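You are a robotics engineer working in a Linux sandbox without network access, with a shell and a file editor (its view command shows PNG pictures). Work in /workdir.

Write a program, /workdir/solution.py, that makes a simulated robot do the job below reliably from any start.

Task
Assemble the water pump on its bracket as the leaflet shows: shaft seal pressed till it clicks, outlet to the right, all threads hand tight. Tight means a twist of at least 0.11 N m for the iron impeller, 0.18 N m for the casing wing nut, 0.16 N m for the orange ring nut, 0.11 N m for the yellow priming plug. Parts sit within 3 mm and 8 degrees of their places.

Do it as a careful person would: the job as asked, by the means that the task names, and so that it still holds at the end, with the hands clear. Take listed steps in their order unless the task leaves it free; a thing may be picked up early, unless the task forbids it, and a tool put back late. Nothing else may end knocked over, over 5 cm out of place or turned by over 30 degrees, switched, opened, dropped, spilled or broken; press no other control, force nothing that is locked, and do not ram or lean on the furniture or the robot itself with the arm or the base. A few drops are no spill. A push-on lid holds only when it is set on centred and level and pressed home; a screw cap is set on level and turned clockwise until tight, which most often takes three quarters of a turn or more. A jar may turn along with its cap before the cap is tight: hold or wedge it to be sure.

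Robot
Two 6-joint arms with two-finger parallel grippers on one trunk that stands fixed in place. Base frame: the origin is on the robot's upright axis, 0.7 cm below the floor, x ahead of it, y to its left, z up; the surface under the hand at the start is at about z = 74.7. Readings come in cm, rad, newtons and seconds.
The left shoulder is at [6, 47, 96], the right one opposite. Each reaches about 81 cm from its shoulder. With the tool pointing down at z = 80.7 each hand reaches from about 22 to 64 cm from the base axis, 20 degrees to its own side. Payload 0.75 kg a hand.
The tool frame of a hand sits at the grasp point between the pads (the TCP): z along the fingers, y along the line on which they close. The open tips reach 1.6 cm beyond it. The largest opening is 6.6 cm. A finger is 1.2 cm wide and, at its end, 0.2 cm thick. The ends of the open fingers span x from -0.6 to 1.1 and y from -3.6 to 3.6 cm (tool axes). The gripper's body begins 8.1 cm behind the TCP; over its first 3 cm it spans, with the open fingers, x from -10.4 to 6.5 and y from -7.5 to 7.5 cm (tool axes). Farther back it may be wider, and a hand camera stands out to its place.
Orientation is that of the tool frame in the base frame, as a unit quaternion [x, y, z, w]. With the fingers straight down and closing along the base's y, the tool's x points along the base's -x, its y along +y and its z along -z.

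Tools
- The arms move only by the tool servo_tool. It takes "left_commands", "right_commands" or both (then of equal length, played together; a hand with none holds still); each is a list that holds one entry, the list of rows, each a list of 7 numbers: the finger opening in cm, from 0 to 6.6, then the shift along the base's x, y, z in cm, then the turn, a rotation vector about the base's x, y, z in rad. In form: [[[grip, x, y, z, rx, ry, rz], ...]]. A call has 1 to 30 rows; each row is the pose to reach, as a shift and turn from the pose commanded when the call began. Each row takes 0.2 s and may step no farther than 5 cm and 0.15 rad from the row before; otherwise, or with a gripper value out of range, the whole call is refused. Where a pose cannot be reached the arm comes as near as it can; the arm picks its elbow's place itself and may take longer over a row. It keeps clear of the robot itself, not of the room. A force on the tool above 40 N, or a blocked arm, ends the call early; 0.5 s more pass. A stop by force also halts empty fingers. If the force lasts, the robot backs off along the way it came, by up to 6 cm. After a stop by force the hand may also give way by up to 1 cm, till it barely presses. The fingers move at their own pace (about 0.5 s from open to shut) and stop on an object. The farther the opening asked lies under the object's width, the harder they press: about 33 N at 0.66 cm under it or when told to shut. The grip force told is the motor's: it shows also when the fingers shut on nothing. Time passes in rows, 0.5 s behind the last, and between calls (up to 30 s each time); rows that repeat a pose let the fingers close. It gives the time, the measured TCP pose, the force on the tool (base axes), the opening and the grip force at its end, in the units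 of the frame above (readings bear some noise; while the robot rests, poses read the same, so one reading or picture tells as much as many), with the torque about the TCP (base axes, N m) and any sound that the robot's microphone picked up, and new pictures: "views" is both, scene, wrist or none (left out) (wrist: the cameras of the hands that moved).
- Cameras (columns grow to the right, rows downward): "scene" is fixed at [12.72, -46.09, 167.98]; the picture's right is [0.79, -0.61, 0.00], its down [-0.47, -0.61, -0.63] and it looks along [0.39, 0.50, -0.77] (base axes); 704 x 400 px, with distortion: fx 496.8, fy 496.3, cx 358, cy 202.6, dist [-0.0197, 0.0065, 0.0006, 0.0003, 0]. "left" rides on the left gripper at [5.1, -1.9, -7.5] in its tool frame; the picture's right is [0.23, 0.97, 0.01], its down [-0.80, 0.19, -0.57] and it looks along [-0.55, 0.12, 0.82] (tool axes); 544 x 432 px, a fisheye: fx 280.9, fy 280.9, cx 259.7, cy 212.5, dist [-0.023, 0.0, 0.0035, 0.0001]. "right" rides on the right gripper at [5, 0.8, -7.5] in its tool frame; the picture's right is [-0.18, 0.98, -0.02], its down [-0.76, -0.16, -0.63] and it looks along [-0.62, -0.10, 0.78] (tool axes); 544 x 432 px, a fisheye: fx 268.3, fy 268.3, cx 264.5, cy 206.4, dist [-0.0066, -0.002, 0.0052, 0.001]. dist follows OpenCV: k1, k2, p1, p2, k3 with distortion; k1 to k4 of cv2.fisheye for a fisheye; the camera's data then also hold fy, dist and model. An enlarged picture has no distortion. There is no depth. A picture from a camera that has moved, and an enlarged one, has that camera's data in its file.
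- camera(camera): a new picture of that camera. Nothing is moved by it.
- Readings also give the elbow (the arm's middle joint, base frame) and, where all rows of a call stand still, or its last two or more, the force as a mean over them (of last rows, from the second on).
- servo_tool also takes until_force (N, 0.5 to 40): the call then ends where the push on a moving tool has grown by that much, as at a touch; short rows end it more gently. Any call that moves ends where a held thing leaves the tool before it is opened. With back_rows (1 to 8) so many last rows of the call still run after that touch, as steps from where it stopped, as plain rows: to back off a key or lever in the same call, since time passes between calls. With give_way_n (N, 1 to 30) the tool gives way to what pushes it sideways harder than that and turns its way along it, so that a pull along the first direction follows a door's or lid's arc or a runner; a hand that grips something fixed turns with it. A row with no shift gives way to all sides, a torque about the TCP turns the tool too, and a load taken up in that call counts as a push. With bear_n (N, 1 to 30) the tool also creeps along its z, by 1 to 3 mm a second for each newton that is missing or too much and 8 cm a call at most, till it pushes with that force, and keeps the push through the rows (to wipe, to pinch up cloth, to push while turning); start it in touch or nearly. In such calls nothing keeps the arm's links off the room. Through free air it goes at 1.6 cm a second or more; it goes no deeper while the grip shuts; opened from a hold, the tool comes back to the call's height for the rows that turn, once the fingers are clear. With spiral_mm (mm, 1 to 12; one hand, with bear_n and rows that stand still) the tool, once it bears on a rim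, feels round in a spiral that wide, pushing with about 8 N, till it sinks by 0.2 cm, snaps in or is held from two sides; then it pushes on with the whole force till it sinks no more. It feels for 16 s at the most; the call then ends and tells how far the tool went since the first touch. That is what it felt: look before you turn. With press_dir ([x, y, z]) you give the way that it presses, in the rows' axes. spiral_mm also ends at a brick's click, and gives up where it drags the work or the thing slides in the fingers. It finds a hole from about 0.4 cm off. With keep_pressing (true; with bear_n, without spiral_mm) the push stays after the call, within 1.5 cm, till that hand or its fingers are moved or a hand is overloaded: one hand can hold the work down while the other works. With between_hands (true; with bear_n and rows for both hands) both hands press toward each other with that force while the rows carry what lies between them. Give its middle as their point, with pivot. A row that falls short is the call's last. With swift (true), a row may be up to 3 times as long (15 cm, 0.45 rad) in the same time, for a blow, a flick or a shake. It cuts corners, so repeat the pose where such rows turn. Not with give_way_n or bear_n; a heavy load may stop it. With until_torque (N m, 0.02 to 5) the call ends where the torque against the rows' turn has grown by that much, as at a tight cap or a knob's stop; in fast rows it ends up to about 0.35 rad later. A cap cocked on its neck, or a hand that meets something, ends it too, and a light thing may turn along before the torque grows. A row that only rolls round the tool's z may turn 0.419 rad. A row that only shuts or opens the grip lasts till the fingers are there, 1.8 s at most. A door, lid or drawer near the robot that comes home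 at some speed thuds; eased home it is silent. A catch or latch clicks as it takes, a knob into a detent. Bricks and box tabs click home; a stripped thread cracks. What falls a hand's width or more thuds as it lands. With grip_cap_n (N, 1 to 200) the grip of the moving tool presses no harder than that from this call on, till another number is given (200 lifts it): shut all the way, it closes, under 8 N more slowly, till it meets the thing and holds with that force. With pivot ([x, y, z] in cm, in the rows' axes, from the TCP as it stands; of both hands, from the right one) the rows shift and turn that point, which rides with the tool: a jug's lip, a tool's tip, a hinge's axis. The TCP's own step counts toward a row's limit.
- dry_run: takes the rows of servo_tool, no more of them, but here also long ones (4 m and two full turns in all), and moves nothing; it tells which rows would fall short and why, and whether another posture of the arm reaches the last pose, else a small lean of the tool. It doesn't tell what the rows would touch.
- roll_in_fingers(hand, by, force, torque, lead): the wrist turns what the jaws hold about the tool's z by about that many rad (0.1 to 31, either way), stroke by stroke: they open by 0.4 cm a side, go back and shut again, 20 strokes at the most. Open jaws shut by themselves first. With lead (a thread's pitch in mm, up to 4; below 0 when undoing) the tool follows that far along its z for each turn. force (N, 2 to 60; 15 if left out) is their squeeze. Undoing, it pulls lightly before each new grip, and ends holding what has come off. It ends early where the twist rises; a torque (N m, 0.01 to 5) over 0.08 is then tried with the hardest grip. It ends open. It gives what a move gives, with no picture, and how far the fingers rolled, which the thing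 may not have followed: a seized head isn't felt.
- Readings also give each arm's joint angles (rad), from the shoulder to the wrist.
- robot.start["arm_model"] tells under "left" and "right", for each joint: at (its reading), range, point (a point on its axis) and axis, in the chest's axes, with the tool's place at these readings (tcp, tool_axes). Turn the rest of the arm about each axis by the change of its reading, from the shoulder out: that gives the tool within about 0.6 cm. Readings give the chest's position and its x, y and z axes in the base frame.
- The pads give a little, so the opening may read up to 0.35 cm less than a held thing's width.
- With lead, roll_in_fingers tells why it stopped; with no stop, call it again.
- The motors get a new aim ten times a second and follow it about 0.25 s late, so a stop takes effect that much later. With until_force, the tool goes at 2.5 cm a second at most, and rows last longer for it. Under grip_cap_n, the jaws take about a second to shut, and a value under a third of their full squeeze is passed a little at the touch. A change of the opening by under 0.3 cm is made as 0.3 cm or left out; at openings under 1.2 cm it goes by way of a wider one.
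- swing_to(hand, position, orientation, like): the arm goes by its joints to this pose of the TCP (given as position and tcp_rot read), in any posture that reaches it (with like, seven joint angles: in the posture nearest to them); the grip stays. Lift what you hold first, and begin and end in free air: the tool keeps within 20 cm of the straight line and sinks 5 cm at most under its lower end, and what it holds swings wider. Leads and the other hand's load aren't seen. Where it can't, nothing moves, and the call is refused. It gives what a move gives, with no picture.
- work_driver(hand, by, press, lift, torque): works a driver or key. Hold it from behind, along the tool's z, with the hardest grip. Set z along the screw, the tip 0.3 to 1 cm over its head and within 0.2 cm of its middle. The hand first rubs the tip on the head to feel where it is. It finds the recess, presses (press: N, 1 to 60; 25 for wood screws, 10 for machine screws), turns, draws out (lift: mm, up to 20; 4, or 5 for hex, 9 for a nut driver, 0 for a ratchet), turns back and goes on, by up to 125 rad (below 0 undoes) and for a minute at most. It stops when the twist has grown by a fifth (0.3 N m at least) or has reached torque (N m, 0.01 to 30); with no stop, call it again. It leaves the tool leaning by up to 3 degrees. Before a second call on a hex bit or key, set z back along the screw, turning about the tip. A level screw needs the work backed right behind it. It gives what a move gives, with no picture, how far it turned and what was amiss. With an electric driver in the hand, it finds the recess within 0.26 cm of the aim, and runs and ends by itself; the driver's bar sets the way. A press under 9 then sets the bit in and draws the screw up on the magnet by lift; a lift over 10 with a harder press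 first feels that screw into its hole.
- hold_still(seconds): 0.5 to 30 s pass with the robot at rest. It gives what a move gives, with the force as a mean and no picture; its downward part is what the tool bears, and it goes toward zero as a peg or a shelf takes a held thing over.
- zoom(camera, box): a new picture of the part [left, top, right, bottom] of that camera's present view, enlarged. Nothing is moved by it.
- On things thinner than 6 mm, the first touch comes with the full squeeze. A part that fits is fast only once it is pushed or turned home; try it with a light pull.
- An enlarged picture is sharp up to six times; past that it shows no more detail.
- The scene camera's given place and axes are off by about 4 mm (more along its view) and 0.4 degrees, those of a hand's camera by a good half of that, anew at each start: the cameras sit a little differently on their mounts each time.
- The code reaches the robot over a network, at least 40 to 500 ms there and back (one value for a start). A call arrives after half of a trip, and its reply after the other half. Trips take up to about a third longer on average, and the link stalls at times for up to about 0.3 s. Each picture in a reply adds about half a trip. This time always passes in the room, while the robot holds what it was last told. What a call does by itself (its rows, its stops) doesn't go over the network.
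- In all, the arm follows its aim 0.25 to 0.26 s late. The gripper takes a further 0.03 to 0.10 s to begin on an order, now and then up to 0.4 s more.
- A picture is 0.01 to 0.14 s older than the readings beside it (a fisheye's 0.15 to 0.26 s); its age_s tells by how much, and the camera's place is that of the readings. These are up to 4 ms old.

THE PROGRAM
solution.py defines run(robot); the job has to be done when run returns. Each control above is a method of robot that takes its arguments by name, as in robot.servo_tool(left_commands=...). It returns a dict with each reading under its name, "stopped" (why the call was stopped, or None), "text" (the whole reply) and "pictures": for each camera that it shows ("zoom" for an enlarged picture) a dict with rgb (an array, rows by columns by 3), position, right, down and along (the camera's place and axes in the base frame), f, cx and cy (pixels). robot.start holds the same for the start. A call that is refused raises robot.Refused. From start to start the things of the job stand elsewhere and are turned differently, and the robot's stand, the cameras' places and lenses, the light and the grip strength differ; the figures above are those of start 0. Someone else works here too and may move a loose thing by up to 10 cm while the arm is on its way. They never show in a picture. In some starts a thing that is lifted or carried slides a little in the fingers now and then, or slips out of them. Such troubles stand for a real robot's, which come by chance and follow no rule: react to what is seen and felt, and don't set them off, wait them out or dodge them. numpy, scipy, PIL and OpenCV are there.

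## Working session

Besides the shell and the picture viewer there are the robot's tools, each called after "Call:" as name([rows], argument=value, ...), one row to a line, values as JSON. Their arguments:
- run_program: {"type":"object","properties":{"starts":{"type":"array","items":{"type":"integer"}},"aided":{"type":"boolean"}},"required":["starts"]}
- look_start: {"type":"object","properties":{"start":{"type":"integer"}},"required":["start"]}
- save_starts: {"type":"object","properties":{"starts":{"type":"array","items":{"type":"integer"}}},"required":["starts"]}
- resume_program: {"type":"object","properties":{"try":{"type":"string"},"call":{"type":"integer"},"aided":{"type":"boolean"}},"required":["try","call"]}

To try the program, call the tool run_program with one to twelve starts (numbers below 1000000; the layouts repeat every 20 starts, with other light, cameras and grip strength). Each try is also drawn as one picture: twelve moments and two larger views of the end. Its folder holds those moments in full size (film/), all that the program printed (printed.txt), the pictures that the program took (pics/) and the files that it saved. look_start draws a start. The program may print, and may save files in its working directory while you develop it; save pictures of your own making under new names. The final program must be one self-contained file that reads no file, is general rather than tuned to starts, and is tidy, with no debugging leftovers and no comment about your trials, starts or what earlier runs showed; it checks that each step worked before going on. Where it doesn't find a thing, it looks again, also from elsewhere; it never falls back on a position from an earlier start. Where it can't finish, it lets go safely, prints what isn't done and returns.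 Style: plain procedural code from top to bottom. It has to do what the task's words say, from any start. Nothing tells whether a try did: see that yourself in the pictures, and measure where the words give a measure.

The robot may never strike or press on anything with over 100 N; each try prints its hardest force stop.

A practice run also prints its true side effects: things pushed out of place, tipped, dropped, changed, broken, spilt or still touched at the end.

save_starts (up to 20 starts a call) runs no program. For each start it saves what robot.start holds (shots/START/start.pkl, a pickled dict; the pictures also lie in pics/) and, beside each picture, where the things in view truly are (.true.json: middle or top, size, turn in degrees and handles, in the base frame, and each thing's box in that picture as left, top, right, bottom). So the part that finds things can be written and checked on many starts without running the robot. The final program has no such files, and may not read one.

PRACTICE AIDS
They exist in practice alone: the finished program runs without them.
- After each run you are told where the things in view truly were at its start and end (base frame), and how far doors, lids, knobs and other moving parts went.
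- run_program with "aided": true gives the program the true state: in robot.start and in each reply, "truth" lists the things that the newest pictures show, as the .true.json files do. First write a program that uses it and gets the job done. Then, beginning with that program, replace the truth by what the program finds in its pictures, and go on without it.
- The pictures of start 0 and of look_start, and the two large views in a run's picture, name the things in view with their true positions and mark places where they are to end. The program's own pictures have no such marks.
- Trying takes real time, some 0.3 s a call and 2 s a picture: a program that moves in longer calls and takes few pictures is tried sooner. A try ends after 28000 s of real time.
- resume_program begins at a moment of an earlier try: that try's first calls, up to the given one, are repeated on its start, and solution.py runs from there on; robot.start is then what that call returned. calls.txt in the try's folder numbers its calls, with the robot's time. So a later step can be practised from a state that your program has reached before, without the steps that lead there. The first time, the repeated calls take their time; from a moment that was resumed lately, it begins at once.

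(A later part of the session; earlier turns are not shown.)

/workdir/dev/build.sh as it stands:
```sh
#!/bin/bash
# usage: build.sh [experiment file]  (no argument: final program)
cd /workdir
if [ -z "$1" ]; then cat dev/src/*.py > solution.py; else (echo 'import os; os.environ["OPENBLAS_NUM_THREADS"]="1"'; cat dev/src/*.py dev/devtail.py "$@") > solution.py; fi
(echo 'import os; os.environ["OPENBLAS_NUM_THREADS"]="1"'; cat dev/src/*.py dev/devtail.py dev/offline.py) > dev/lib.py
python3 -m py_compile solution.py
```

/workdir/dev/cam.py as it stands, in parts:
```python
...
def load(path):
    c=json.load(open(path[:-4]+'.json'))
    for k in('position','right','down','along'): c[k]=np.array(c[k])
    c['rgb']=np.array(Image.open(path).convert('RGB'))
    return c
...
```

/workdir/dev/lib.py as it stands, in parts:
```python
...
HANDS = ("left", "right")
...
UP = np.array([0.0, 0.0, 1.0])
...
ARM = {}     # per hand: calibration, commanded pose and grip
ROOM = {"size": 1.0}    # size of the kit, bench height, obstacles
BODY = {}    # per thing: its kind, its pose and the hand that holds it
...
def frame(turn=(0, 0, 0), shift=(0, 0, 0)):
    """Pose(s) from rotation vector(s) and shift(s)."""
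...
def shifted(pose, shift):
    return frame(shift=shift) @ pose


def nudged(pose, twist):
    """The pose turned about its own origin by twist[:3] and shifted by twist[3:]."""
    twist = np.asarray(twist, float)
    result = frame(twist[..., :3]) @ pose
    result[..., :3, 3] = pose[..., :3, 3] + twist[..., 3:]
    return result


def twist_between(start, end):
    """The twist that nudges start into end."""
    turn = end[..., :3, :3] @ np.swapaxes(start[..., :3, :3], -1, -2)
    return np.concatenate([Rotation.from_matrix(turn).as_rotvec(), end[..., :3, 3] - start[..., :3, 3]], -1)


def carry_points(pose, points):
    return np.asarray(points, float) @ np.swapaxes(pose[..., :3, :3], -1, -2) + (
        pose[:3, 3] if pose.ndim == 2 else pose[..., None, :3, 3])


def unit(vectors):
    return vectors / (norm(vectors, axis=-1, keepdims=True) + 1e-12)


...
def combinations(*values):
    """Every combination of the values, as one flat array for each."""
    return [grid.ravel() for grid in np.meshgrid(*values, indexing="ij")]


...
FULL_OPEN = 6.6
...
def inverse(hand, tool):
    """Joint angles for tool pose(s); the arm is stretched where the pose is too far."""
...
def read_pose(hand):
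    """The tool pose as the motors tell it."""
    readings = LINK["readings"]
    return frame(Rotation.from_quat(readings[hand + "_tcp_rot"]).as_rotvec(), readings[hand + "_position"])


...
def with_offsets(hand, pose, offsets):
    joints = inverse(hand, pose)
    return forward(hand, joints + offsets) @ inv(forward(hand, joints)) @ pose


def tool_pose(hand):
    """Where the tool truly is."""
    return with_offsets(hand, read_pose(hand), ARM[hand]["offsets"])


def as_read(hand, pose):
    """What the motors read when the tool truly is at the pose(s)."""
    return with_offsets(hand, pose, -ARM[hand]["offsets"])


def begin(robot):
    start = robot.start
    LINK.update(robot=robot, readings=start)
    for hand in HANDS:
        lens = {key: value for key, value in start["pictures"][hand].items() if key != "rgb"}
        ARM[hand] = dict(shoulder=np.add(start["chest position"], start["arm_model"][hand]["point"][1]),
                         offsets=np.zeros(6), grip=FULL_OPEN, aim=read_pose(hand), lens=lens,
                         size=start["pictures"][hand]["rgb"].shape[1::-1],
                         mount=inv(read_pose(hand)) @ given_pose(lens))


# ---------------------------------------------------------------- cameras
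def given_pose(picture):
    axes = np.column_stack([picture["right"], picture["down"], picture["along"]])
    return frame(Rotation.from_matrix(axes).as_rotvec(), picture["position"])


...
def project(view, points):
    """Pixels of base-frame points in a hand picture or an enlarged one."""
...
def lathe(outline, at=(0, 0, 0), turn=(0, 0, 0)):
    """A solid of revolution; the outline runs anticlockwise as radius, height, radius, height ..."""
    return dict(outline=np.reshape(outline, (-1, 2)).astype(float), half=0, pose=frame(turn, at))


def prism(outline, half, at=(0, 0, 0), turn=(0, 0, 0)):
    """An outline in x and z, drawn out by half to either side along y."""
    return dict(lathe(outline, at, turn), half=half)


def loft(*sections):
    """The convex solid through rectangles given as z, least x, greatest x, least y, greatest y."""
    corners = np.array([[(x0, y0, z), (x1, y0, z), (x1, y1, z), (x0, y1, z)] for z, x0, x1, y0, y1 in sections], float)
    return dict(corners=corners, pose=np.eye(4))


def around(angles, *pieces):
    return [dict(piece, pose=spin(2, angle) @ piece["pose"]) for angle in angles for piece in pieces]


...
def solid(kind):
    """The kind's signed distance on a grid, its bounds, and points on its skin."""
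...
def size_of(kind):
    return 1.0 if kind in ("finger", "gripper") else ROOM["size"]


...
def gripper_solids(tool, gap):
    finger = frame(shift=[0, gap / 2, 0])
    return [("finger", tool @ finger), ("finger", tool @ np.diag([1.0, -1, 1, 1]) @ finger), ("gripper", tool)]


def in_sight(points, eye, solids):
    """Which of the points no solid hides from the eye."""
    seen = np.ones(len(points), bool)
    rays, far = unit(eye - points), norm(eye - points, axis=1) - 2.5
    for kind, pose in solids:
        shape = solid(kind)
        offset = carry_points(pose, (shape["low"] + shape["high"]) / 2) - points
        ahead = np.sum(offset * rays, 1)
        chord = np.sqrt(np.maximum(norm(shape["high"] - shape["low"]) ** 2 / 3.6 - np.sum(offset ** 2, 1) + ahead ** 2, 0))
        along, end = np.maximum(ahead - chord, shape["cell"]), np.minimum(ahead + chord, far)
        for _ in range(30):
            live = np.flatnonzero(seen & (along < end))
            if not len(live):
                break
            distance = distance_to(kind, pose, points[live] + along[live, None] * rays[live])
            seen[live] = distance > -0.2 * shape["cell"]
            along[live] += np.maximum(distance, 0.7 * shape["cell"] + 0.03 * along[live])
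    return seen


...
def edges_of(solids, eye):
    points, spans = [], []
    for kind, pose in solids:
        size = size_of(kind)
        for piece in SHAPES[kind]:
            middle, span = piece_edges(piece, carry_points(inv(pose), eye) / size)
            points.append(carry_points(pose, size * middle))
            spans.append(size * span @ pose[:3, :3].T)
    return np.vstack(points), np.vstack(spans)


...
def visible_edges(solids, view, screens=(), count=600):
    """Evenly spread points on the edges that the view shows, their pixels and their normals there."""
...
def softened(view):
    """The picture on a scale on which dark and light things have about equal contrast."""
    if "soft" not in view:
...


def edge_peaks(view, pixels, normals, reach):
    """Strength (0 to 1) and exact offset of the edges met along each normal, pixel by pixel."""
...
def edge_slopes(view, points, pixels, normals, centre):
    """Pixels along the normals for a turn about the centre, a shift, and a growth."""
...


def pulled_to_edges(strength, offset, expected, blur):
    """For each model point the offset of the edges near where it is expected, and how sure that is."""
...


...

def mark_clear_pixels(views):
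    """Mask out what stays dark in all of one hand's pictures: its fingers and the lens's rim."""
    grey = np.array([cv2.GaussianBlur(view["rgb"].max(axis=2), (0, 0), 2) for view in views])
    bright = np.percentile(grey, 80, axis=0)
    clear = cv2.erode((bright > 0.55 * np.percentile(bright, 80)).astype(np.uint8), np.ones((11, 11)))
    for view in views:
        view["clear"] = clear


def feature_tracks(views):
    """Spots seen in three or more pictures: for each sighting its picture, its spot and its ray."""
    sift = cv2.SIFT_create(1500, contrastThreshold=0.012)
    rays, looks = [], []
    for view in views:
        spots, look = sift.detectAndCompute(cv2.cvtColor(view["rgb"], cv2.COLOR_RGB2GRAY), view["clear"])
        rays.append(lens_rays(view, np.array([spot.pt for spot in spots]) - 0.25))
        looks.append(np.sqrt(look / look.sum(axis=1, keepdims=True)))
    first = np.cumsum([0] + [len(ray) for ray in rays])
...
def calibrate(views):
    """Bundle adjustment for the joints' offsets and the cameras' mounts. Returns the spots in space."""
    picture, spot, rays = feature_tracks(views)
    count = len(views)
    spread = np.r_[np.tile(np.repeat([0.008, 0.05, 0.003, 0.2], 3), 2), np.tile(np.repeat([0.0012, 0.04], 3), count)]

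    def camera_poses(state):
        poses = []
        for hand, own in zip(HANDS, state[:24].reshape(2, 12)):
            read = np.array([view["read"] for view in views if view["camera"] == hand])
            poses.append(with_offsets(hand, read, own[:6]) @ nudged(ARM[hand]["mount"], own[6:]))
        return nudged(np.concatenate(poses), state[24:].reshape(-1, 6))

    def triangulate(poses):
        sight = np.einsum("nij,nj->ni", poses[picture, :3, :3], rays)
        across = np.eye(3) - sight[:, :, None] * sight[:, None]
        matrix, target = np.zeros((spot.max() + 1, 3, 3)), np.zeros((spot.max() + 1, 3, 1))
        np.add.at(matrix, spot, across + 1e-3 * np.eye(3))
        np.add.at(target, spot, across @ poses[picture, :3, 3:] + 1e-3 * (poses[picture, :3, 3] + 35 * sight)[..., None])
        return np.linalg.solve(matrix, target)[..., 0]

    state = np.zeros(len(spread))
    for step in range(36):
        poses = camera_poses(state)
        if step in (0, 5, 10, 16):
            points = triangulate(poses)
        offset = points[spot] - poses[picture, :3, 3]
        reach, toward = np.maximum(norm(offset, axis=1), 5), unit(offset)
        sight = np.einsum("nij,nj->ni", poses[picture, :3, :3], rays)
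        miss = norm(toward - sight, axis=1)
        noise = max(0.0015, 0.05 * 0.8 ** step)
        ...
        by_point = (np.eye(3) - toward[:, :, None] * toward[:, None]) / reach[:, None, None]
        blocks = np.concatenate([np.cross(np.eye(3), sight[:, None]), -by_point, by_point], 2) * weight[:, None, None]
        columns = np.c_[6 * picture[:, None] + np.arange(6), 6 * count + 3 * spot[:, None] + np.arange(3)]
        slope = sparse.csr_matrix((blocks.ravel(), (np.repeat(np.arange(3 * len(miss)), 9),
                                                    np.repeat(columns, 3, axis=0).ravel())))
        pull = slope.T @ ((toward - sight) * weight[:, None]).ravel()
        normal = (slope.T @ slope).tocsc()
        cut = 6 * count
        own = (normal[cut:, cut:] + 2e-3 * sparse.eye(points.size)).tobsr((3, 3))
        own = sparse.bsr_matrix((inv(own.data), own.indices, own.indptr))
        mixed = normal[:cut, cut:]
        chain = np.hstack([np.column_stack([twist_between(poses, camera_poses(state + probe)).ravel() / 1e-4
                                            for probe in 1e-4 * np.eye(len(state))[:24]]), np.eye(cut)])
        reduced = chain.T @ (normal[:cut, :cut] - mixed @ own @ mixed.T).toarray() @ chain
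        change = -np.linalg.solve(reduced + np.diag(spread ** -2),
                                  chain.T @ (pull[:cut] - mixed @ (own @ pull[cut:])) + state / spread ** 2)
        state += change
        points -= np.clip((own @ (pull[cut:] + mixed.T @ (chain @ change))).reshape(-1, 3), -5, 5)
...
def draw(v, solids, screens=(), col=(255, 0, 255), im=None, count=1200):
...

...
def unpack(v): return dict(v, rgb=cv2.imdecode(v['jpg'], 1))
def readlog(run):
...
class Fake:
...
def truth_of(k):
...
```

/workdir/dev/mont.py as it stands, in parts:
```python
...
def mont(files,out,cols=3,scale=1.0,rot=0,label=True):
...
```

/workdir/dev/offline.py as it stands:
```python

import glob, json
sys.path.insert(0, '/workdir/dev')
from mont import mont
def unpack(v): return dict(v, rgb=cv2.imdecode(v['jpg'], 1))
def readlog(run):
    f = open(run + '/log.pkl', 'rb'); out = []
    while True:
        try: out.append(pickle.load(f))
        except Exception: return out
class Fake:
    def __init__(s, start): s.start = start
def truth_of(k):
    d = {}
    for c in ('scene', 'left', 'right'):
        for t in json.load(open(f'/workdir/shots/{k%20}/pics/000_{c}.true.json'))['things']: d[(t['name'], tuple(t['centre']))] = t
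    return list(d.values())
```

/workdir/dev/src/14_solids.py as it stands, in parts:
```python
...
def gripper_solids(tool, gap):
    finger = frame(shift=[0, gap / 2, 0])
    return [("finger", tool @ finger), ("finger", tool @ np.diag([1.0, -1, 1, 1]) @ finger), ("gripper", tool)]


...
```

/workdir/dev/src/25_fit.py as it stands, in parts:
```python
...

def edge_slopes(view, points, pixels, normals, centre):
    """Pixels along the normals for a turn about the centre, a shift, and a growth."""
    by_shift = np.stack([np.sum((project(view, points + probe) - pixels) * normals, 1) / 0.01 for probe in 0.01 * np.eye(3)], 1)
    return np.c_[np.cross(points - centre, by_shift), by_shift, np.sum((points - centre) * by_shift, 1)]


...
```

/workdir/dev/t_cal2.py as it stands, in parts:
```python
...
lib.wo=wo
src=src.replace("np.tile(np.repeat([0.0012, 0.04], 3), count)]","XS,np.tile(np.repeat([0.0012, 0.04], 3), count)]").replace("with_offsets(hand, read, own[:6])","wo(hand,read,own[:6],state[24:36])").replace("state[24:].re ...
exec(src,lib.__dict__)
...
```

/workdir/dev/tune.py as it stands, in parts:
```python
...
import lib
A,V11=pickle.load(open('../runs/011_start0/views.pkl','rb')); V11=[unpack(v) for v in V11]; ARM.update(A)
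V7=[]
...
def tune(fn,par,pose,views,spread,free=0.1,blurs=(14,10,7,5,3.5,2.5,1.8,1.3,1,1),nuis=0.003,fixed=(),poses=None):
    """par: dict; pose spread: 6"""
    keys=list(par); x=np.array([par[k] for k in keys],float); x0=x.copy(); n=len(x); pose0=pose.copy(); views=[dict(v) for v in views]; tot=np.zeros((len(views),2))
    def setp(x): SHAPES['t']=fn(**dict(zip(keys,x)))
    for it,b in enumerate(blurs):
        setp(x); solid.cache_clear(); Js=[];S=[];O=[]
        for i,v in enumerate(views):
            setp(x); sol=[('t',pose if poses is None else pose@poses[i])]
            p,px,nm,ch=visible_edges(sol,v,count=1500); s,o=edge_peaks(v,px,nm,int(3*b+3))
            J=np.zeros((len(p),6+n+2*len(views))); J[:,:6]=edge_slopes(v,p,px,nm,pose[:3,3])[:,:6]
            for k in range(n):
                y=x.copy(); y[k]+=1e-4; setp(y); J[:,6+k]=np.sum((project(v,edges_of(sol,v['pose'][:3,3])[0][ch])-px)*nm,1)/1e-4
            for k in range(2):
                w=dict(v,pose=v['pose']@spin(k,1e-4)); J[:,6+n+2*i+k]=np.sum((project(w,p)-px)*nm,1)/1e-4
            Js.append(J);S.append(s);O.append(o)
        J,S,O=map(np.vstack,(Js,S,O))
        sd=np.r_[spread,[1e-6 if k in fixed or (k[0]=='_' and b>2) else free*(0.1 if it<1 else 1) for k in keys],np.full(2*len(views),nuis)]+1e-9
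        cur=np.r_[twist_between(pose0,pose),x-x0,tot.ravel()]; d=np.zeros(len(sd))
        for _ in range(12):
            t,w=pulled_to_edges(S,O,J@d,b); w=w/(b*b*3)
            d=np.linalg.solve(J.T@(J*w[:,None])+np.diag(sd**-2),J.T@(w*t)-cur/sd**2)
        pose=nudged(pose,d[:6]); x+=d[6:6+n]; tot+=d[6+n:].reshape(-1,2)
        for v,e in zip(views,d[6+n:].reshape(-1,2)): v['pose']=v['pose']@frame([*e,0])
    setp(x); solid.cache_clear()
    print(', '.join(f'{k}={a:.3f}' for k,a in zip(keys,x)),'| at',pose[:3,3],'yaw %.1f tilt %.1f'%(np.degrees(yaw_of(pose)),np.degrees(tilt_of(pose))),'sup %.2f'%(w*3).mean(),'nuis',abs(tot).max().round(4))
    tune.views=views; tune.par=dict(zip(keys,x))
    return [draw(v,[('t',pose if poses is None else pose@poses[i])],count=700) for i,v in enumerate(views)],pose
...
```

```bash
cd /workdir/dev; cat > src/15_shapes.py <<'EOF'


# ---------------------------------------------------------------- the gripper and the kit

STUD_ANGLES = np.radians([90, -30, -150])
STUD_CIRCLE = 5.8
PORT = np.array([0, -6.35, 4.28])
QUARTER = np.pi / 2
TIP = np.array([0.315, 0, 1.5])    # middle of the fingers' ends in the tool frame


def ring(inner, outer, height, bevel):
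    return lathe([inner + bevel, 0, outer - bevel, 0, outer, bevel, outer, height - bevel,
                  outer - bevel, height, inner + bevel, height, inner, height - bevel, inner, bevel])


SHAPES = {
    "finger": [loft((1.5, -0.19, 0.82, -0.01, 0.15), (-3.1, -1.79, 1.72, 0.45, 2.2)),
               loft((-3.1, -1.8, 1.7, 0.45, 2.2), (-5, -2.7, 2.8, 0.8, 2.6), (-7.5, -2.2, 2.0, 1.0, 2.7))],
    "gripper": [loft((-7.3, -2.3, 1.9, -7.6, 7.6), (-10.2, -4.1, 1.9, -7.6, 7.6)),
                loft((-10, -4, 2.2, -2.8, 2.8), (-21, -3.5, 3, -3.2, 3.2)),
                loft((-9.4, -11, -9.5, -2.8, 2.8), (-12, -11.8, -3, -2.8, 2.8), (-14, -8.5, -3, -2.8, 2.8)),
                loft((-7, 4.8, 6.4, -3, 3), (-9.4, 1.5, 6.4, -3, 3))],
    "bracket": [lathe([0, -2.75, 4, -2.75, 4, -0.77, 5.5, -0.77, 5.5, 0, 4.5, 0, 4.5, 0.3, 4.4, 0.4, 4.3, 0.4, 4.2, 0.3,
                       4.2, 0, 0.59, 0, 0.59, 2.35, 0.46, 2.5, 0, 2.5]),
                *around(STUD_ANGLES, lathe([0, -0.77, 0.88, -0.77, 0.88, -0.01, 0.29, -0.01, 0.29, 5.8, 0.175, 6, 0, 6],
                                           (STUD_CIRCLE, 0, 0))),
                prism([-7.25, -3.3, 7.25, -3.3, 7.25, -2.75, -7.25, -2.75], 7.25)],
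    "seal": [lathe([0.62, 0, 1.25, 0, 1.25, 0.32, 1.12, 0.32, 1.12, 0.87, 1.22, 0.87, 1.22, 1.16, 0.62, 1.16])],
    "shim": [ring(0.615, 1.115, 0.2, 0.042)],
    "impeller": [lathe([0.62, 0, 3.35, 0, 3.35, 0.3, 0.96, 0.3, 0.96, 2.43, 0.81, 2.58, 0, 2.58, 0, 1.4, 0.62, 1.4])],
    "gasket": [ring(4.6, 5.2, 0.3, 0.06)],
    "diffuser": [lathe([3.7, 0, 4.14, 0, 4.14, 3, 3.94, 3.2, 1.52, 3.2, 1.52, 4.87, 1.42, 4.97, 1.19, 4.97, 1.19, 2.9,
                        3.7, 2.9])],
    "neck ring": [ring(1.53, 2.16, 0.55, 0.09)],
    "casing": [lathe([4.55, 0, 5.2, 0, 5.2, 0.43, 4.92, 0.7, 4.92, 3.64, 4.53, 4.13, 2, 4.13, 2, 6.6, 1.92, 6.73,
                      1.58, 6.73, 1.58, 3.75, 4.55, 3.6]),
               *around(STUD_ANGLES, lathe([0.33, 0, 0.765, 0, 0.765, 4.3, 0.48, 4.3, 0.33, 4.15], (STUD_CIRCLE, 0, 0))),
               lathe([0.8, 4.6, 1.24, 4.6, 1.24, 9.04, 0.8, 9.04], (0, 0, 1.79), (QUARTER, 0, 0)),
               lathe([0.685, -1.6, 1.107, -2, 1.107, 0, 0.685, 0], PORT)],
    "wing nut": [lathe([0.315, 0, 0.67, 0, 0.562, 0.865, 0.315, 0.865]),
                 *around([0, np.pi], prism([0.45, 0.16, 0.67, 0.16, 1.42, 0.78, 1.435, 1.28, 1.325, 1.5, 0.71, 1.5,
                                            0.45, 0.865], 0.124))],
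    "washer": [ring(0.68, 1.1, 0.25, 0.045)],
    "plug": [lathe([0, 0, 0.535, 0, 0.655, 0.12, 0.655, 1.08, 1.125, 1.08, 1.125, 1.48, 0, 1.48]),
             prism([-1.09, 1.48, 1.09, 1.48, 1.09, 2.85, -1.09, 2.85], 0.25)],
    "valve": [lathe([0, 0, 1.35, 0, 1.5, 0.15, 1.5, 0.72, 1.98, 0.72, 1.98, 1.02, 0.79, 1.02, 0.79, 2.12, 0.645, 2.27,
                     0, 2.27])],
    "hose tail": [lathe([0.85, 0, 1.97, 0, 1.97, 0.355, 1.2, 0.355, 1.2, 4.2, 1.055, 4.38, 0.85, 4.38])],
    "ring nut": [lathe([2.05, 0, 2.58, 0, 2.58, 1.92, 2.39, 2.1, 1.27, 2.1, 1.27, 1.72, 2.05, 1.72])],
}
EOF
python3 - <<'EOF'
p='/workdir/dev/src/25_fit.py'; s=open(p).read()
s=s.replace("        for piece in SHAPES[kind]:\n","        for piece in SHAPES[kind][:1 if kind == \"finger\" else None]:\n")
s+='''

def middle_of(kind, pose):
    return carry_points(pose, size_of(kind) * UP * (solid(kind)["low"] + solid(kind)["high"]) / 2)


def fit(solids, views, spread, screens=(), blurs=(4, 2, 1.2), growth=1e-6, wobble=0.0015):
    """Move the solids as one until their edges lie on those of the pictures.

    spread is how far they may turn about and shift along x, y and z; wobble is each picture's own error.
    Returns the move, the share of the edges that were found, and by how much the solids seem larger.
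    """
    centre = middle_of(*solids[0])
    spread = np.r_[spread, growth, np.repeat([wobble * view["f"] * (len(views) > 1) for view in views], 2)] + 1e-6
    state = np.zeros(len(spread))
    move, support = np.eye(4), 0.0
    for blur in blurs:
        found = []
        for number, view in enumerate(views):
            points, pixels, normals, _ = visible_edges([(kind, move @ pose) for kind, pose in solids], view, screens)
            if len(points) > 10:
                slopes = np.zeros((len(points), len(state)))
                slopes[:, :7] = edge_slopes(view, points, pixels, normals, centre + state[3:6])
                slopes[:, 7 + 2 * number:9 + 2 * number] = normals
                pixels += normals * (slopes[:, 6:] @ state[6:])[:, None]
                found.append((slopes, *edge_peaks(view, pixels, normals, int(3 * blur + 3))))
        if not found:
            return move, 0.0, 0.0
        slopes, strength, offset = map(np.vstack, zip(*found))
        change = np.zeros(len(state))
        for _ in range(10):
            target, sure = pulled_to_edges(strength, offset, slopes @ change, blur)
            weighted = slopes.T * sure / (4 * blur ** 2)
            change = np.linalg.solve(weighted @ slopes + np.diag(spread ** -2), weighted @ target - state / spread ** 2)
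        state += change
        move, support = frame(state[:3], centre + state[3:6]) @ frame(shift=-centre), sure.mean()
    return move, support, state[6]


def edge_energy(view, shrink):
    """For each of eight directions, how much more of an edge each pixel is than its surroundings."""
    maps = view.setdefault("energy", {})
    if shrink not in maps:
        small = cv2.resize(softened(view), None, fx=1 / shrink, fy=1 / shrink, interpolation=cv2.INTER_AREA)
        dx, dy = cv2.Scharr(small, -1, 1, 0) / 32, cv2.Scharr(small, -1, 0, 1) / 32
        slopes = [norm(dx * np.cos(angle) + dy * np.sin(angle), axis=2) for angle in np.arange(8, dtype=np.float32) * np.pi / 8]
        clean = np.maximum(slopes - np.roll(slopes, 4, 0) - 0.006, 0)
        maps[shrink] = np.array([np.pad(cv2.GaussianBlur(edge, (0, 0), 0.7) - cv2.GaussianBlur(edge, (0, 0), 5), 1)
                                 for edge in clean / (clean + 0.06)], np.float16)
    return maps[shrink]


def best_shift(solids, views, reach, screens=()):
    """The shift within reach (along x, y and z) at which the solids' edges meet the most edges, and its score."""
    centre = middle_of(*solids[0])
    step = max(0.08, (np.prod(np.add(reach, 0.05)) / 1000) ** (1 / 3))
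    shifts = np.column_stack(combinations(*[np.linspace(-far, far, 2 * round(far / step) + 1) * (far > step / 2) for far in reach]))
    scores, count = np.zeros(len(shifts)), 20
    for view in views:
        _, pixels, normals, _ = visible_edges(solids, view, screens, 300)
        shrink = 2 ** int(np.clip(np.log2(1.4 * step * view["f"] / norm(centre - view["pose"][:3, 3])), 0, 3))
        energy = edge_energy(view, shrink)
        moved = (pixels + 0.5 + (project(view, centre + shifts) - project(view, centre))[:, None]) / shrink + 1
        columns, rows = np.clip(moved, 0, np.subtract(energy.shape[:0:-1], 1)).astype(int).transpose(2, 0, 1)
        direction = np.round(np.arctan2(normals[:, 1], normals[:, 0]) * 8 / np.pi).astype(int) % 8
        scores += energy[direction, rows, columns].sum(1, np.float32)
        count += len(pixels)
    return shifts[scores.argmax()], scores.max() / count


def locate(kind, guesses, views, reach, turn=0.05, screens=(), tries=2):
    """The best pose of a solid near any of the guessed ones, and the share of its edges that the views show there."""
    rough = [(*best_shift([(kind, guess)], views, reach, screens), guess) for guess in np.reshape(guesses, (-1, 4, 4))]
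    results = []
    for shift, _, guess in sorted(rough, key=lambda entry: -entry[1])[:tries]:
        move, support, _ = fit([(kind, shifted(guess, shift))], views, np.r_[np.ones(3) * turn, np.minimum(reach, 0.5)], screens)
        results.append((move @ shifted(guess, shift), support))
    return max(results, key=lambda entry: entry[1])
'''
open(p,'w').write(s)

p='/workdir/dev/src/10_geometry.py'; s=open(p).read()
s=s.replace('''    return with_offsets(hand, read_pose(hand), ARM[hand]["offsets"])''','''    return ARM[hand]["base"] @ with_offsets(hand, read_pose(hand), ARM[hand]["offsets"])''')
s=s.replace('''with_offsets(hand, pose, -ARM[hand]["offsets"])''','''with_offsets(hand, inv(ARM[hand]["base"]) @ pose, -ARM[hand]["offsets"])''')
s=s.replace('''offsets=np.zeros(6), grip=FULL_OPEN, aim=read_pose(hand), lens=lens,''','''offsets=np.zeros(6), base=np.eye(4), slack=np.zeros(6), grip=FULL_OPEN, lens=lens,''')
s=s.replace('''mount=inv(read_pose(hand)) @ given_pose(lens))
''','''mount=inv(read_pose(hand)) @ given_pose(lens))
        ARM[hand]["joints"] = inverse(hand, read_pose(hand))
''')
open(p,'w').write(s)

p='/workdir/dev/src/30_calib.py'; s=open(p).read()
a=s.index('def mark_clear_pixels'); b=s.index('def feature_tracks')
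s=s[:a]+'''def find_fingers(hand, views):
    """What stays dark in all of one hand's pictures is its fingers: mask them, and set the camera's mount by them."""
    steady = np.percentile([view["rgb"] for view in views], 70, axis=0).astype(np.uint8)
    bright = cv2.GaussianBlur(steady.max(axis=2), (0, 0), 2)
    clear = cv2.erode((bright > 0.55 * np.percentile(bright, 80)).astype(np.uint8), np.ones((11, 11)))
    for view in views:
        view["clear"] = clear
    view = dict(ARM[hand]["lens"], rgb=steady, pose=ARM[hand]["mount"], grippers={})
    fingers = gripper_solids(np.eye(4), views[0]["grippers"][hand][1])[:2]
    shift, _ = best_shift(fingers, [view], [0.6, 0.6, 0.6])
    move, _, _ = fit([(kind, shifted(pose, shift)) for kind, pose in fingers], [view], np.repeat([0.004, 0.3], 3),
                     blurs=(5, 3, 1.5, 1, 0.7))
    ARM[hand]["mount"] = inv(move @ frame(shift=shift)) @ ARM[hand]["mount"]
    ROOM["fs"] = _


def bench_plane(points):
    """Height at the base's axis and slopes of the nearly level plane that holds the most widely spread points."""
    points = points[(abs(points[:, 0] - 50) < 30) & (abs(points[:, 1]) < 55)]
    crowd = (norm(points[:, None] - points, axis=2) < 4).sum(1)
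    planes = np.column_stack(combinations(np.arange(-12, 3, 0.1) + np.median(points[:, 2]), *[np.linspace(-0.015, 0.015, 7)] * 2))
    basis = np.c_[np.ones(len(points)), points[:, :2]].astype(np.float32)
    return planes[((abs(planes.astype(np.float32) @ basis.T - points[:, 2].astype(np.float32)) < 0.2) @ crowd ** -0.8).argmax()]


'''+s[b:]
s=s.replace('''    spread = np.r_[np.tile(np.repeat([0.008, 0.05, 0.003, 0.2], 3), 2), np.tile(np.repeat([0.0012, 0.04], 3), count)]
''','''    spread = np.r_[np.tile(np.repeat([0.008, 0.05, 0.003, 0.06, 0.004, 0.2], 3), 2), np.tile(np.repeat([0.001, 0.03], 3), count)]

    def arm_model(hand, own):
        shoulder = frame(shift=ARM[hand]["shoulder"])
        return dict(offsets=own[:6], mount=nudged(ARM[hand]["mount"], own[6:12]), base=nudged(shoulder, own[12:]) @ inv(shoulder))
''')
s=s.replace('''        for hand, own in zip(HANDS, state[:24].reshape(2, 12)):
            read''','''        for hand, own in zip(HANDS, state[:36].reshape(2, 18)):
            arm = arm_model(hand, own)
            read''').replace('''with_offsets(hand, read, own[:6]) @ nudged(ARM[hand]["mount"], own[6:]))''','''arm["base"] @ with_offsets(hand, read, arm["offsets"]) @ arm["mount"])''')
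s=s.replace('state[24:]','state[36:]').replace('[:24]]','[:36]]')
s=s.replace('''        own = (normal[cut:, cut:] + 2e-3 * sparse.eye(points.size)).tobsr((3, 3))
''','''        level = np.zeros(points.shape)
        if step == 22:
            plane = bench_plane(points)
            ROOM["bench"] = plane @ [1, 50, 0]
        if step >= 22:
            above = points[:, 2] - (plane[0] + points[:, :2] @ plane[1:] if step == 22 else ROOM["bench"])
            level[:, 2] = (abs(above) < 0.4) * (abs(points[:, 1]) < 55) / (0.08 ** 2 + 2 * above ** 2)
            pull[cut:] += (level * (points - ROOM["bench"])).ravel()
        own = (normal[cut:, cut:] + sparse.diags(2e-3 + level.ravel())).tobsr((3, 3))
''')
s=s.replace('''    for hand, own in zip(HANDS, state[:24].reshape(2, 12)):
        ARM[hand].update(offsets=own[:6], mount=nudged(ARM[hand]["mount"], own[6:]))''','''    for hand, own in zip(HANDS, state[:36].reshape(2, 18)):
        ARM[hand].update(arm_model(hand, own))''').replace('range(36)','range(30)')
s=s.replace("Bundle adjustment for the joints' offsets and the cameras' mounts.","Bundle adjustment for the arms' errors and the height of the level bench.")
open(p,'w').write(s)
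EOF
./build.sh dev/e3.py; cat > t_cal.py <<'EOF'
from lib import *
import lib
NAMES={'brass shim':'shim','cream diffuser':'diffuser','red neck ring':'neck ring','check valve':'valve','grey hose tail':'hose tail','green plug washer':'washer','shaft seal':'seal','iron impeller':'impeller','orange ring nut':'ring nut'}
for run in sorted(glob.glob('../runs/010_*'))[int(sys.argv[1])::2]:
    L=readlog(run); begin(Fake(L[0])); V=[unpack(v) for v in pickle.load(open(run+'/views.pkl','rb'))][:24]
    m0={h:ARM[h]['mount'] for h in HANDS}; t=time.time(); fs=[]
    for h,vs in zip(HANDS,(V[:12],V[12:])): find_fingers(h,vs); fs.append(ROOM['fs'])
    m1={h:ARM[h]['mount'] for h in HANDS}
    X=calibrate(V); st,miss,pic=ROOM.pop('dbg'); k=int(run.split('start')[1]); t=time.time()-t
    for v in V: v['grippers']={v['camera']:(v['pose']@inv(ARM[v['camera']]['mount']),6.6)}
    z=np.median([t['foot_top_z'][0] for t in truth_of(k) if t['name'] in('blue pump casing','cream diffuser','orange ring nut')])
    print(k,f'{t:.0f}s',len(X),(np.median(miss)*275).round(2),'dz %.2f'%(ROOM['bench']-z),np.array(fs),'finger',*[twist_between(m0[h],m1[h])[3:] for h in HANDS],'ba',st[9:12],st[27:30],st[36:].reshape(-1,6).std(0)[[0,3]]*[1000,10])
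    pickle.dump((ARM,X,[(v['pose'],v['grippers'],v['clear']) for v in V],ROOM['bench']),open(run+'/cal.pkl','wb'))
EOF
python3 t_cal.py 0 & python3 t_cal.py 1; wait
```

```text
101 9s 784 0.22 dz 0.51 [0. 0.] finger [0.03 0.11 0.04] [ 0.09  0.22 -0.16] ba [ 0.01  0.03 -0.02] [ 0.03  0.03 -0.  ] [0.54 0.13]
103 8s 748 0.21 dz 0.33 [-0. -0.] finger [0.07 0.26 0.04] [0.03 0.26 0.02] ba [0.   0.05 0.04] [0.05 0.06 0.02] [0.51 0.11]
108 9s 795 0.21 dz 0.18 [-0.  0.] finger [-0.22  0.42  0.5 ] [ 0.04  0.24 -0.06] ba [ 0.04  0.04 -0.01] [ 0.04  0.05 -0.01] [0.59 0.11]
113 9s 776 0.22 dz 0.07 [-0.  0.] finger [ 0.21  0.06 -0.04] [-0.33  0.04  0.61] ba [ 0.03  0.03 -0.04] [ 0.03  0.07 -0.02] [0.66 0.11]
116 9s 724 0.22 dz 0.70 [-0.  0.] finger [ 0.61 -0.35 -0.94] [ 0.03 -0.01 -0.08] ba [-0.46  0.51  0.38] [ 0.03  0.08 -0.03] [0.74 0.2 ]
119 9s 897 0.22 dz 0.31 [0. 0.] finger [ 0.35 -0.32 -0.79] [-0.09  0.14  0.2 ] ba [-0.31  0.27  0.36] [ 0.05  0.03 -0.04] [0.58 0.2 ]
0 9s 884 0.21 dz 0.20 [0. 0.] finger [-0.29  0.15  0.27] [ 0.02  0.06 -0.06] ba [ 0.03  0.02 -0.01] [ 0.05  0.06 -0.03] [0.5 0.1]
102 8s 855 0.21 dz 0.22 [ 0. -0.] finger [ 0.21  0.1  -0.26] [-0.   -0.09  0.08] ba [ 0.02  0.07 -0.  ] [0.   0.06 0.03] [0.59 0.12]
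106 10s 848 0.22 dz 0.11 [ 0. -0.] finger [ 0.08  0.37 -0.1 ] [ 0.35  0.04 -0.06] ba [0.02 0.05 0.01] [0.03 0.05 0.02] [0.47 0.09]
111 10s 770 0.21 dz -0.22 [0. 0.] finger [-0.19  0.61  0.89] [ 0.08  0.11 -0.74] ba [ 0.33 -0.16 -0.21] [ 0.03  0.01 -0.01] [0.52 0.16]
115 9s 715 0.21 dz 0.08 [-0.  0.] finger [-0.19  0.28  0.21] [ 0.3   0.22 -0.42] ba [ 0.02  0.05 -0.  ] [0.04 0.06 0.  ] [0.57 0.11]
118 8s 644 0.23 dz 0.69 [-0. -0.] finger [-0.11  0.1  -0.03] [ 0.26  0.21 -0.27] ba [-0.    0.04  0.01] [0.04 0.05 0.04] [0.44 0.09]
```

```bash
cd /workdir/dev; cat > t_f2.py <<'EOF'
from lib import *
out=[]
for k in (111,116,119):
    run=f'../runs/010_start{k}'; L=readlog(run); begin(Fake(L[0])); V=[unpack(v) for v in pickle.load(open(run+'/views.pkl','rb'))][:12]
    steady = np.percentile([view["rgb"] for view in V], 70, axis=0).astype(np.uint8); f=gripper_solids(np.eye(4),6.6)[:2]
    im=draw(dict(ARM['left']['lens'],rgb=steady,pose=ARM['left']['mount'],grippers={}),f,col=(0,255,0))
    find_fingers('left',V); out.append(draw(dict(ARM['left']['lens'],rgb=steady,pose=ARM['left']['mount'],grippers={}),f,im=im)); print(ARM['left']['mount'][:3,3])
mont(out,'m.png',3,1.1)
EOF
python3 t_f2.py
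```

```text
[ 4.99 -0.57 -6.2 ]
[ 5.57 -2.35 -8.28]
[ 4.97 -0.98 -7.9 ]
```

View /workdir/dev/m.png

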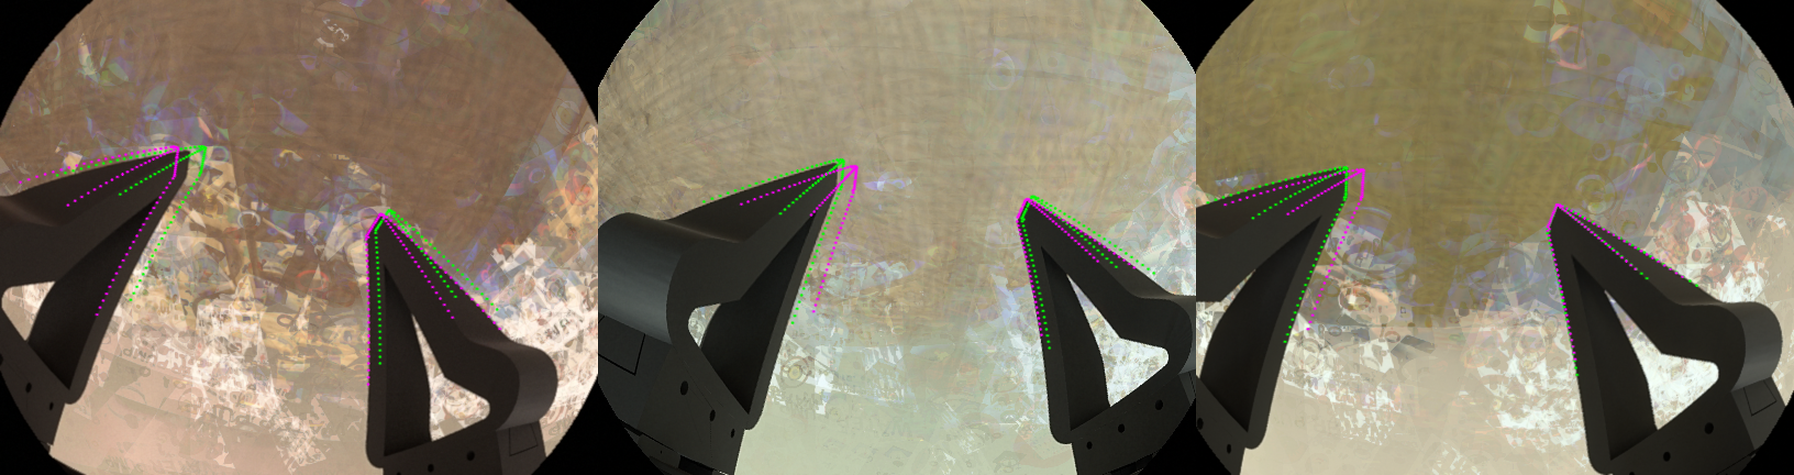

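```bash
cd /workdir/dev; python3 - <<'EOF'
p='/workdir/dev/src/25_fit.py'; s=open(p).read()
s=s.replace('''        _, pixels, normals, _ = visible_edges(solids, view, screens, 300)''','''        points, pixels, normals, _ = visible_edges(solids, view, screens, 300)''')
s=s.replace('''        moved = (pixels + 0.5 + (project(view, centre + shifts) - project(view, centre))[:, None]) / shrink + 1
        columns, rows = np.clip(moved, 0, np.subtract(energy.shape[:0:-1], 1)).astype(int).transpose(2, 0, 1)
''','''        slopes = np.array([*pixel_slopes(view, points), pixels + 0.5 + shrink], np.float32) / shrink
        columns, rows = (np.clip(np.insert(shifts, 3, 1, 1) @ slopes[..., axis], 0, energy.shape[2 - axis] - 1).astype(np.int16)
                         for axis in (0, 1))
''').replace("for far in reach]))\n","for far in reach]))\n    shifts = shifts.astype(np.float32)\n")
s=s.replace('''    return shifts[scores.argmax()], scores''','''    scores *= 1 - 0.05 * np.sum((shifts / np.add(reach, 0.05)) ** 2, 1)
    return shifts[scores.argmax()], scores''')
s=s.replace('''def edge_slopes(view, points, pixels, normals, centre):''','''def pixel_slopes(view, points):
    return (project(view, points + 0.01 * np.eye(3)[:, None]) - project(view, points)) / 0.01


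def edge_slopes(view, points, normals, centre):''').replace('''np.stack([np.sum((project(view, points + probe) - pixels) * normals, 1) / 0.01 for probe in 0.01 * np.eye(3)], 1)''','''np.sum(pixel_slopes(view, points) * normals, 2).T''').replace("edge_slopes(view, points, pixels, normals","edge_slopes(view, points, normals")
open(p,'w').write(s)
p='/workdir/dev/tune.py'; s=open(p).read(); open(p,'w').write(s.replace("edge_slopes(v,p,px,nm","edge_slopes(v,p,nm").replace("ARM.update(A)","ARM.update({h:dict(A[h],base=np.eye(4)) for h in A})"))
p='/workdir/dev/src/30_calib.py'; s=open(p).read()
s=s.replace('''np.percentile([view["rgb"] for view in views], 70, axis=0)''','''np.mean([view["rgb"] for view in views], axis=0)''').replace("move, _, _ = fit","move, ROOM['fs'], _ = fit").replace('    ROOM["fs"] = _\n','')
open(p,'w').write(s)
p='/workdir/dev/src/14_solids.py'; s=open(p).read()
s=s.replace('''    finger = frame(shift=[0, gap / 2, 0])
    return [("finger", tool @ finger), ("finger", tool @ np.diag([1.0, -1, 1, 1]) @ finger), ("gripper", tool)]''','''    tip, finger = tool @ frame(shift=TIP), frame(shift=[0, gap / 2, 0])
    return [("finger", tip @ finger), ("finger", tip @ np.diag([1.0, -1, 1, 1]) @ finger), ("gripper", tool)]''')
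open(p,'w').write(s)
p='/workdir/dev/src/15_shapes.py'; s=open(p).read()
s=s.replace("[0.315, 0, 1.5]","[0.36, 0.07, 1.5]").replace('''loft((1.5, -0.19, 0.82, -0.01, 0.15), (-3.1, -1.79, 1.72, 0.45, 2.2)),''','''loft((0, -0.505, 0.505, -0.01, 0.15), (-4.6, -2.105, 1.405, 0.45, 2.2)),''').replace('''loft((-3.1, -1.8, 1.7, 0.45, 2.2), (-5, -2.7, 2.8, 0.8, 2.6), (-7.5, -2.2, 2.0, 1.0, 2.7))''','''loft((-4.6, -2.1, 1.4, 0.45, 2.2), (-6.5, -3, 2.5, 0.8, 2.6), (-9, -2.5, 1.7, 1.0, 2.7))''')
open(p,'w').write(s)
EOF
./build.sh dev/e3.py; python3 t_cal.py 0 & python3 t_cal.py 1; wait
```

```text
101 9s 784 0.22 dz 0.46 [0.73 0.72] finger [0.08 0.19 0.05] [ 0.14  0.28 -0.16] ba [-0.04 -0.03 -0.02] [-0.01 -0.02 -0.  ] [0.56 0.13]
103 8s 749 0.21 dz 0.35 [0.73 0.72] finger [0.12 0.33 0.04] [0.07 0.33 0.02] ba [-0.04 -0.    0.04] [0.   0.01 0.02] [0.49 0.11]
108 9s 811 0.21 dz 0.20 [0.66 0.72] finger [-0.17  0.48  0.51] [ 0.09  0.31 -0.05] ba [ 0.   -0.02 -0.01] [-0.   -0.   -0.02] [0.61 0.12]
113 9s 770 0.22 dz 0.10 [0.71 0.73] finger [ 0.25  0.13 -0.04] [-0.29  0.1   0.63] ba [-0.   -0.04 -0.04] [-0.    0.01 -0.03] [0.63 0.12]
116 8s 739 0.22 dz 0.29 [0.73 0.7 ] finger [0.18 0.27 0.06] [ 0.07  0.07 -0.07] ba [-0.02  0.   -0.03] [-0.01  0.02 -0.01] [0.48 0.08]
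119 8s 902 0.21 dz -0.05 [0.68 0.72] finger [ 0.08  0.04 -0.04] [-0.05  0.19  0.2 ] ba [-0.03 -0.03  0.04] [ 0.01 -0.03 -0.02] [0.47 0.11]
0 9s 884 0.21 dz 0.21 [0.72 0.69] finger [-0.25  0.23  0.28] [ 0.06  0.14 -0.05] ba [-0.   -0.05 -0.02] [ 0.01 -0.01 -0.03] [0.5 0.1]
102 8s 869 0.21 dz 0.13 [0.72 0.69] finger [ 0.26  0.18 -0.26] [ 0.04 -0.03  0.09] ba [-0.01  0.01  0.  ] [-0.04  0.    0.03] [0.59 0.12]
106 9s 841 0.21 dz 0.12 [0.72 0.72] finger [ 0.13  0.47 -0.09] [ 0.39  0.1  -0.06] ba [-0.02 -0.03  0.01] [-0.01  0.    0.02] [0.48 0.08]
111 9s 777 0.21 dz -0.01 [0.7  0.65] finger [0.16 0.44 0.33] [ 0.13  0.17 -0.73] ba [-0.02 -0.03  0.01] [-0.02 -0.04 -0.02] [0.52 0.12]
115 8s 715 0.21 dz 0.08 [0.67 0.71] finger [-0.14  0.35  0.21] [ 0.34  0.29 -0.41] ba [-0.01 -0.01 -0.01] [-0. -0.  0.] [0.57 0.1 ]
118 8s 649 0.24 dz 0.70 [0.72 0.73] finger [-0.06  0.18 -0.04] [ 0.3   0.27 -0.27] ba [-0.04 -0.02  0.02] [-0.   -0.    0.04] [0.44 0.09]
```

```bash
cd /workdir/dev; sed -i 's/\[0.36, 0.07, 1.5\]/[0.35, 0.05, 1.5]/' src/15_shapes.py; cat >> offline.py <<'EOF'
def load_survey(k, n='010'):
    run=f'/workdir/runs/{n}_start{k}'; L=readlog(run); begin(Fake(L[0])); V=[unpack(v) for v in pickle.load(open(run+'/views.pkl','rb'))][:24]
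    A,X,P,z=pickle.load(open(run+'/cal.pkl','rb')); ARM.update(A); ROOM.update(bench=z,size=1.0,spots=X); BODY.clear()
    for v,(p,g,c) in zip(V,P): v.update(pose=p,grippers=g,clear=c)
    return V
STARTS=[0,101,102,103,106,108,111,113,115,116,118,119]
EOF
cat >> devtail.py <<'EOF'
KINDS={'brass shim':'shim','cream diffuser':'diffuser','red neck ring':'neck ring','check valve':'valve','grey hose tail':'hose tail','green plug washer':'washer','shaft seal':'seal','iron impeller':'impeller','orange ring nut':'ring nut','large casing gasket':'gasket','blue pump casing':'casing','casing wing nut':'wing nut','yellow priming plug':'plug'}
EOF
./build.sh dev/e3.py; cat > t_st.py <<'EOF'
from lib import *
out=[]
for k in (101,108,113,116,118,119):
    V=load_survey(k); xs,ys=np.arange(84,16,-.14),np.arange(62,-64,-.14); G=np.stack(np.broadcast_arrays(xs[:,None],ys,ROOM['bench']+1.0),-1).astype(np.float32); S=[]
    for v in V:
        px=project(v,G).astype(np.float32); im=cv2.remap(v['rgb'],px,None,1).astype(np.float32); ok=(cv2.remap(v['clear'],px,None,0)>0)&(unit(v['pose'][:3,3]-G)[...,2]>0.55); im[~ok]=np.nan; S.append(im)
    S=np.sort(S,axis=0); n=np.isfinite(S[...,0]).sum(0); im=np.nan_to_num(np.take_along_axis(S,(n//2)[None,...,None],0)[0]).astype(np.uint8)
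    for th,c in ((3,(255,0,0)),(6,(0,0,255))):
        cs,_=cv2.findContours((n>=th).astype(np.uint8),cv2.RETR_LIST,1); cv2.drawContours(im,cs,-1,c,1)
    out.append(im)
mont(out,'m.png',2,1)
EOF
python3 t_st.py
```

```text
(no output)
```

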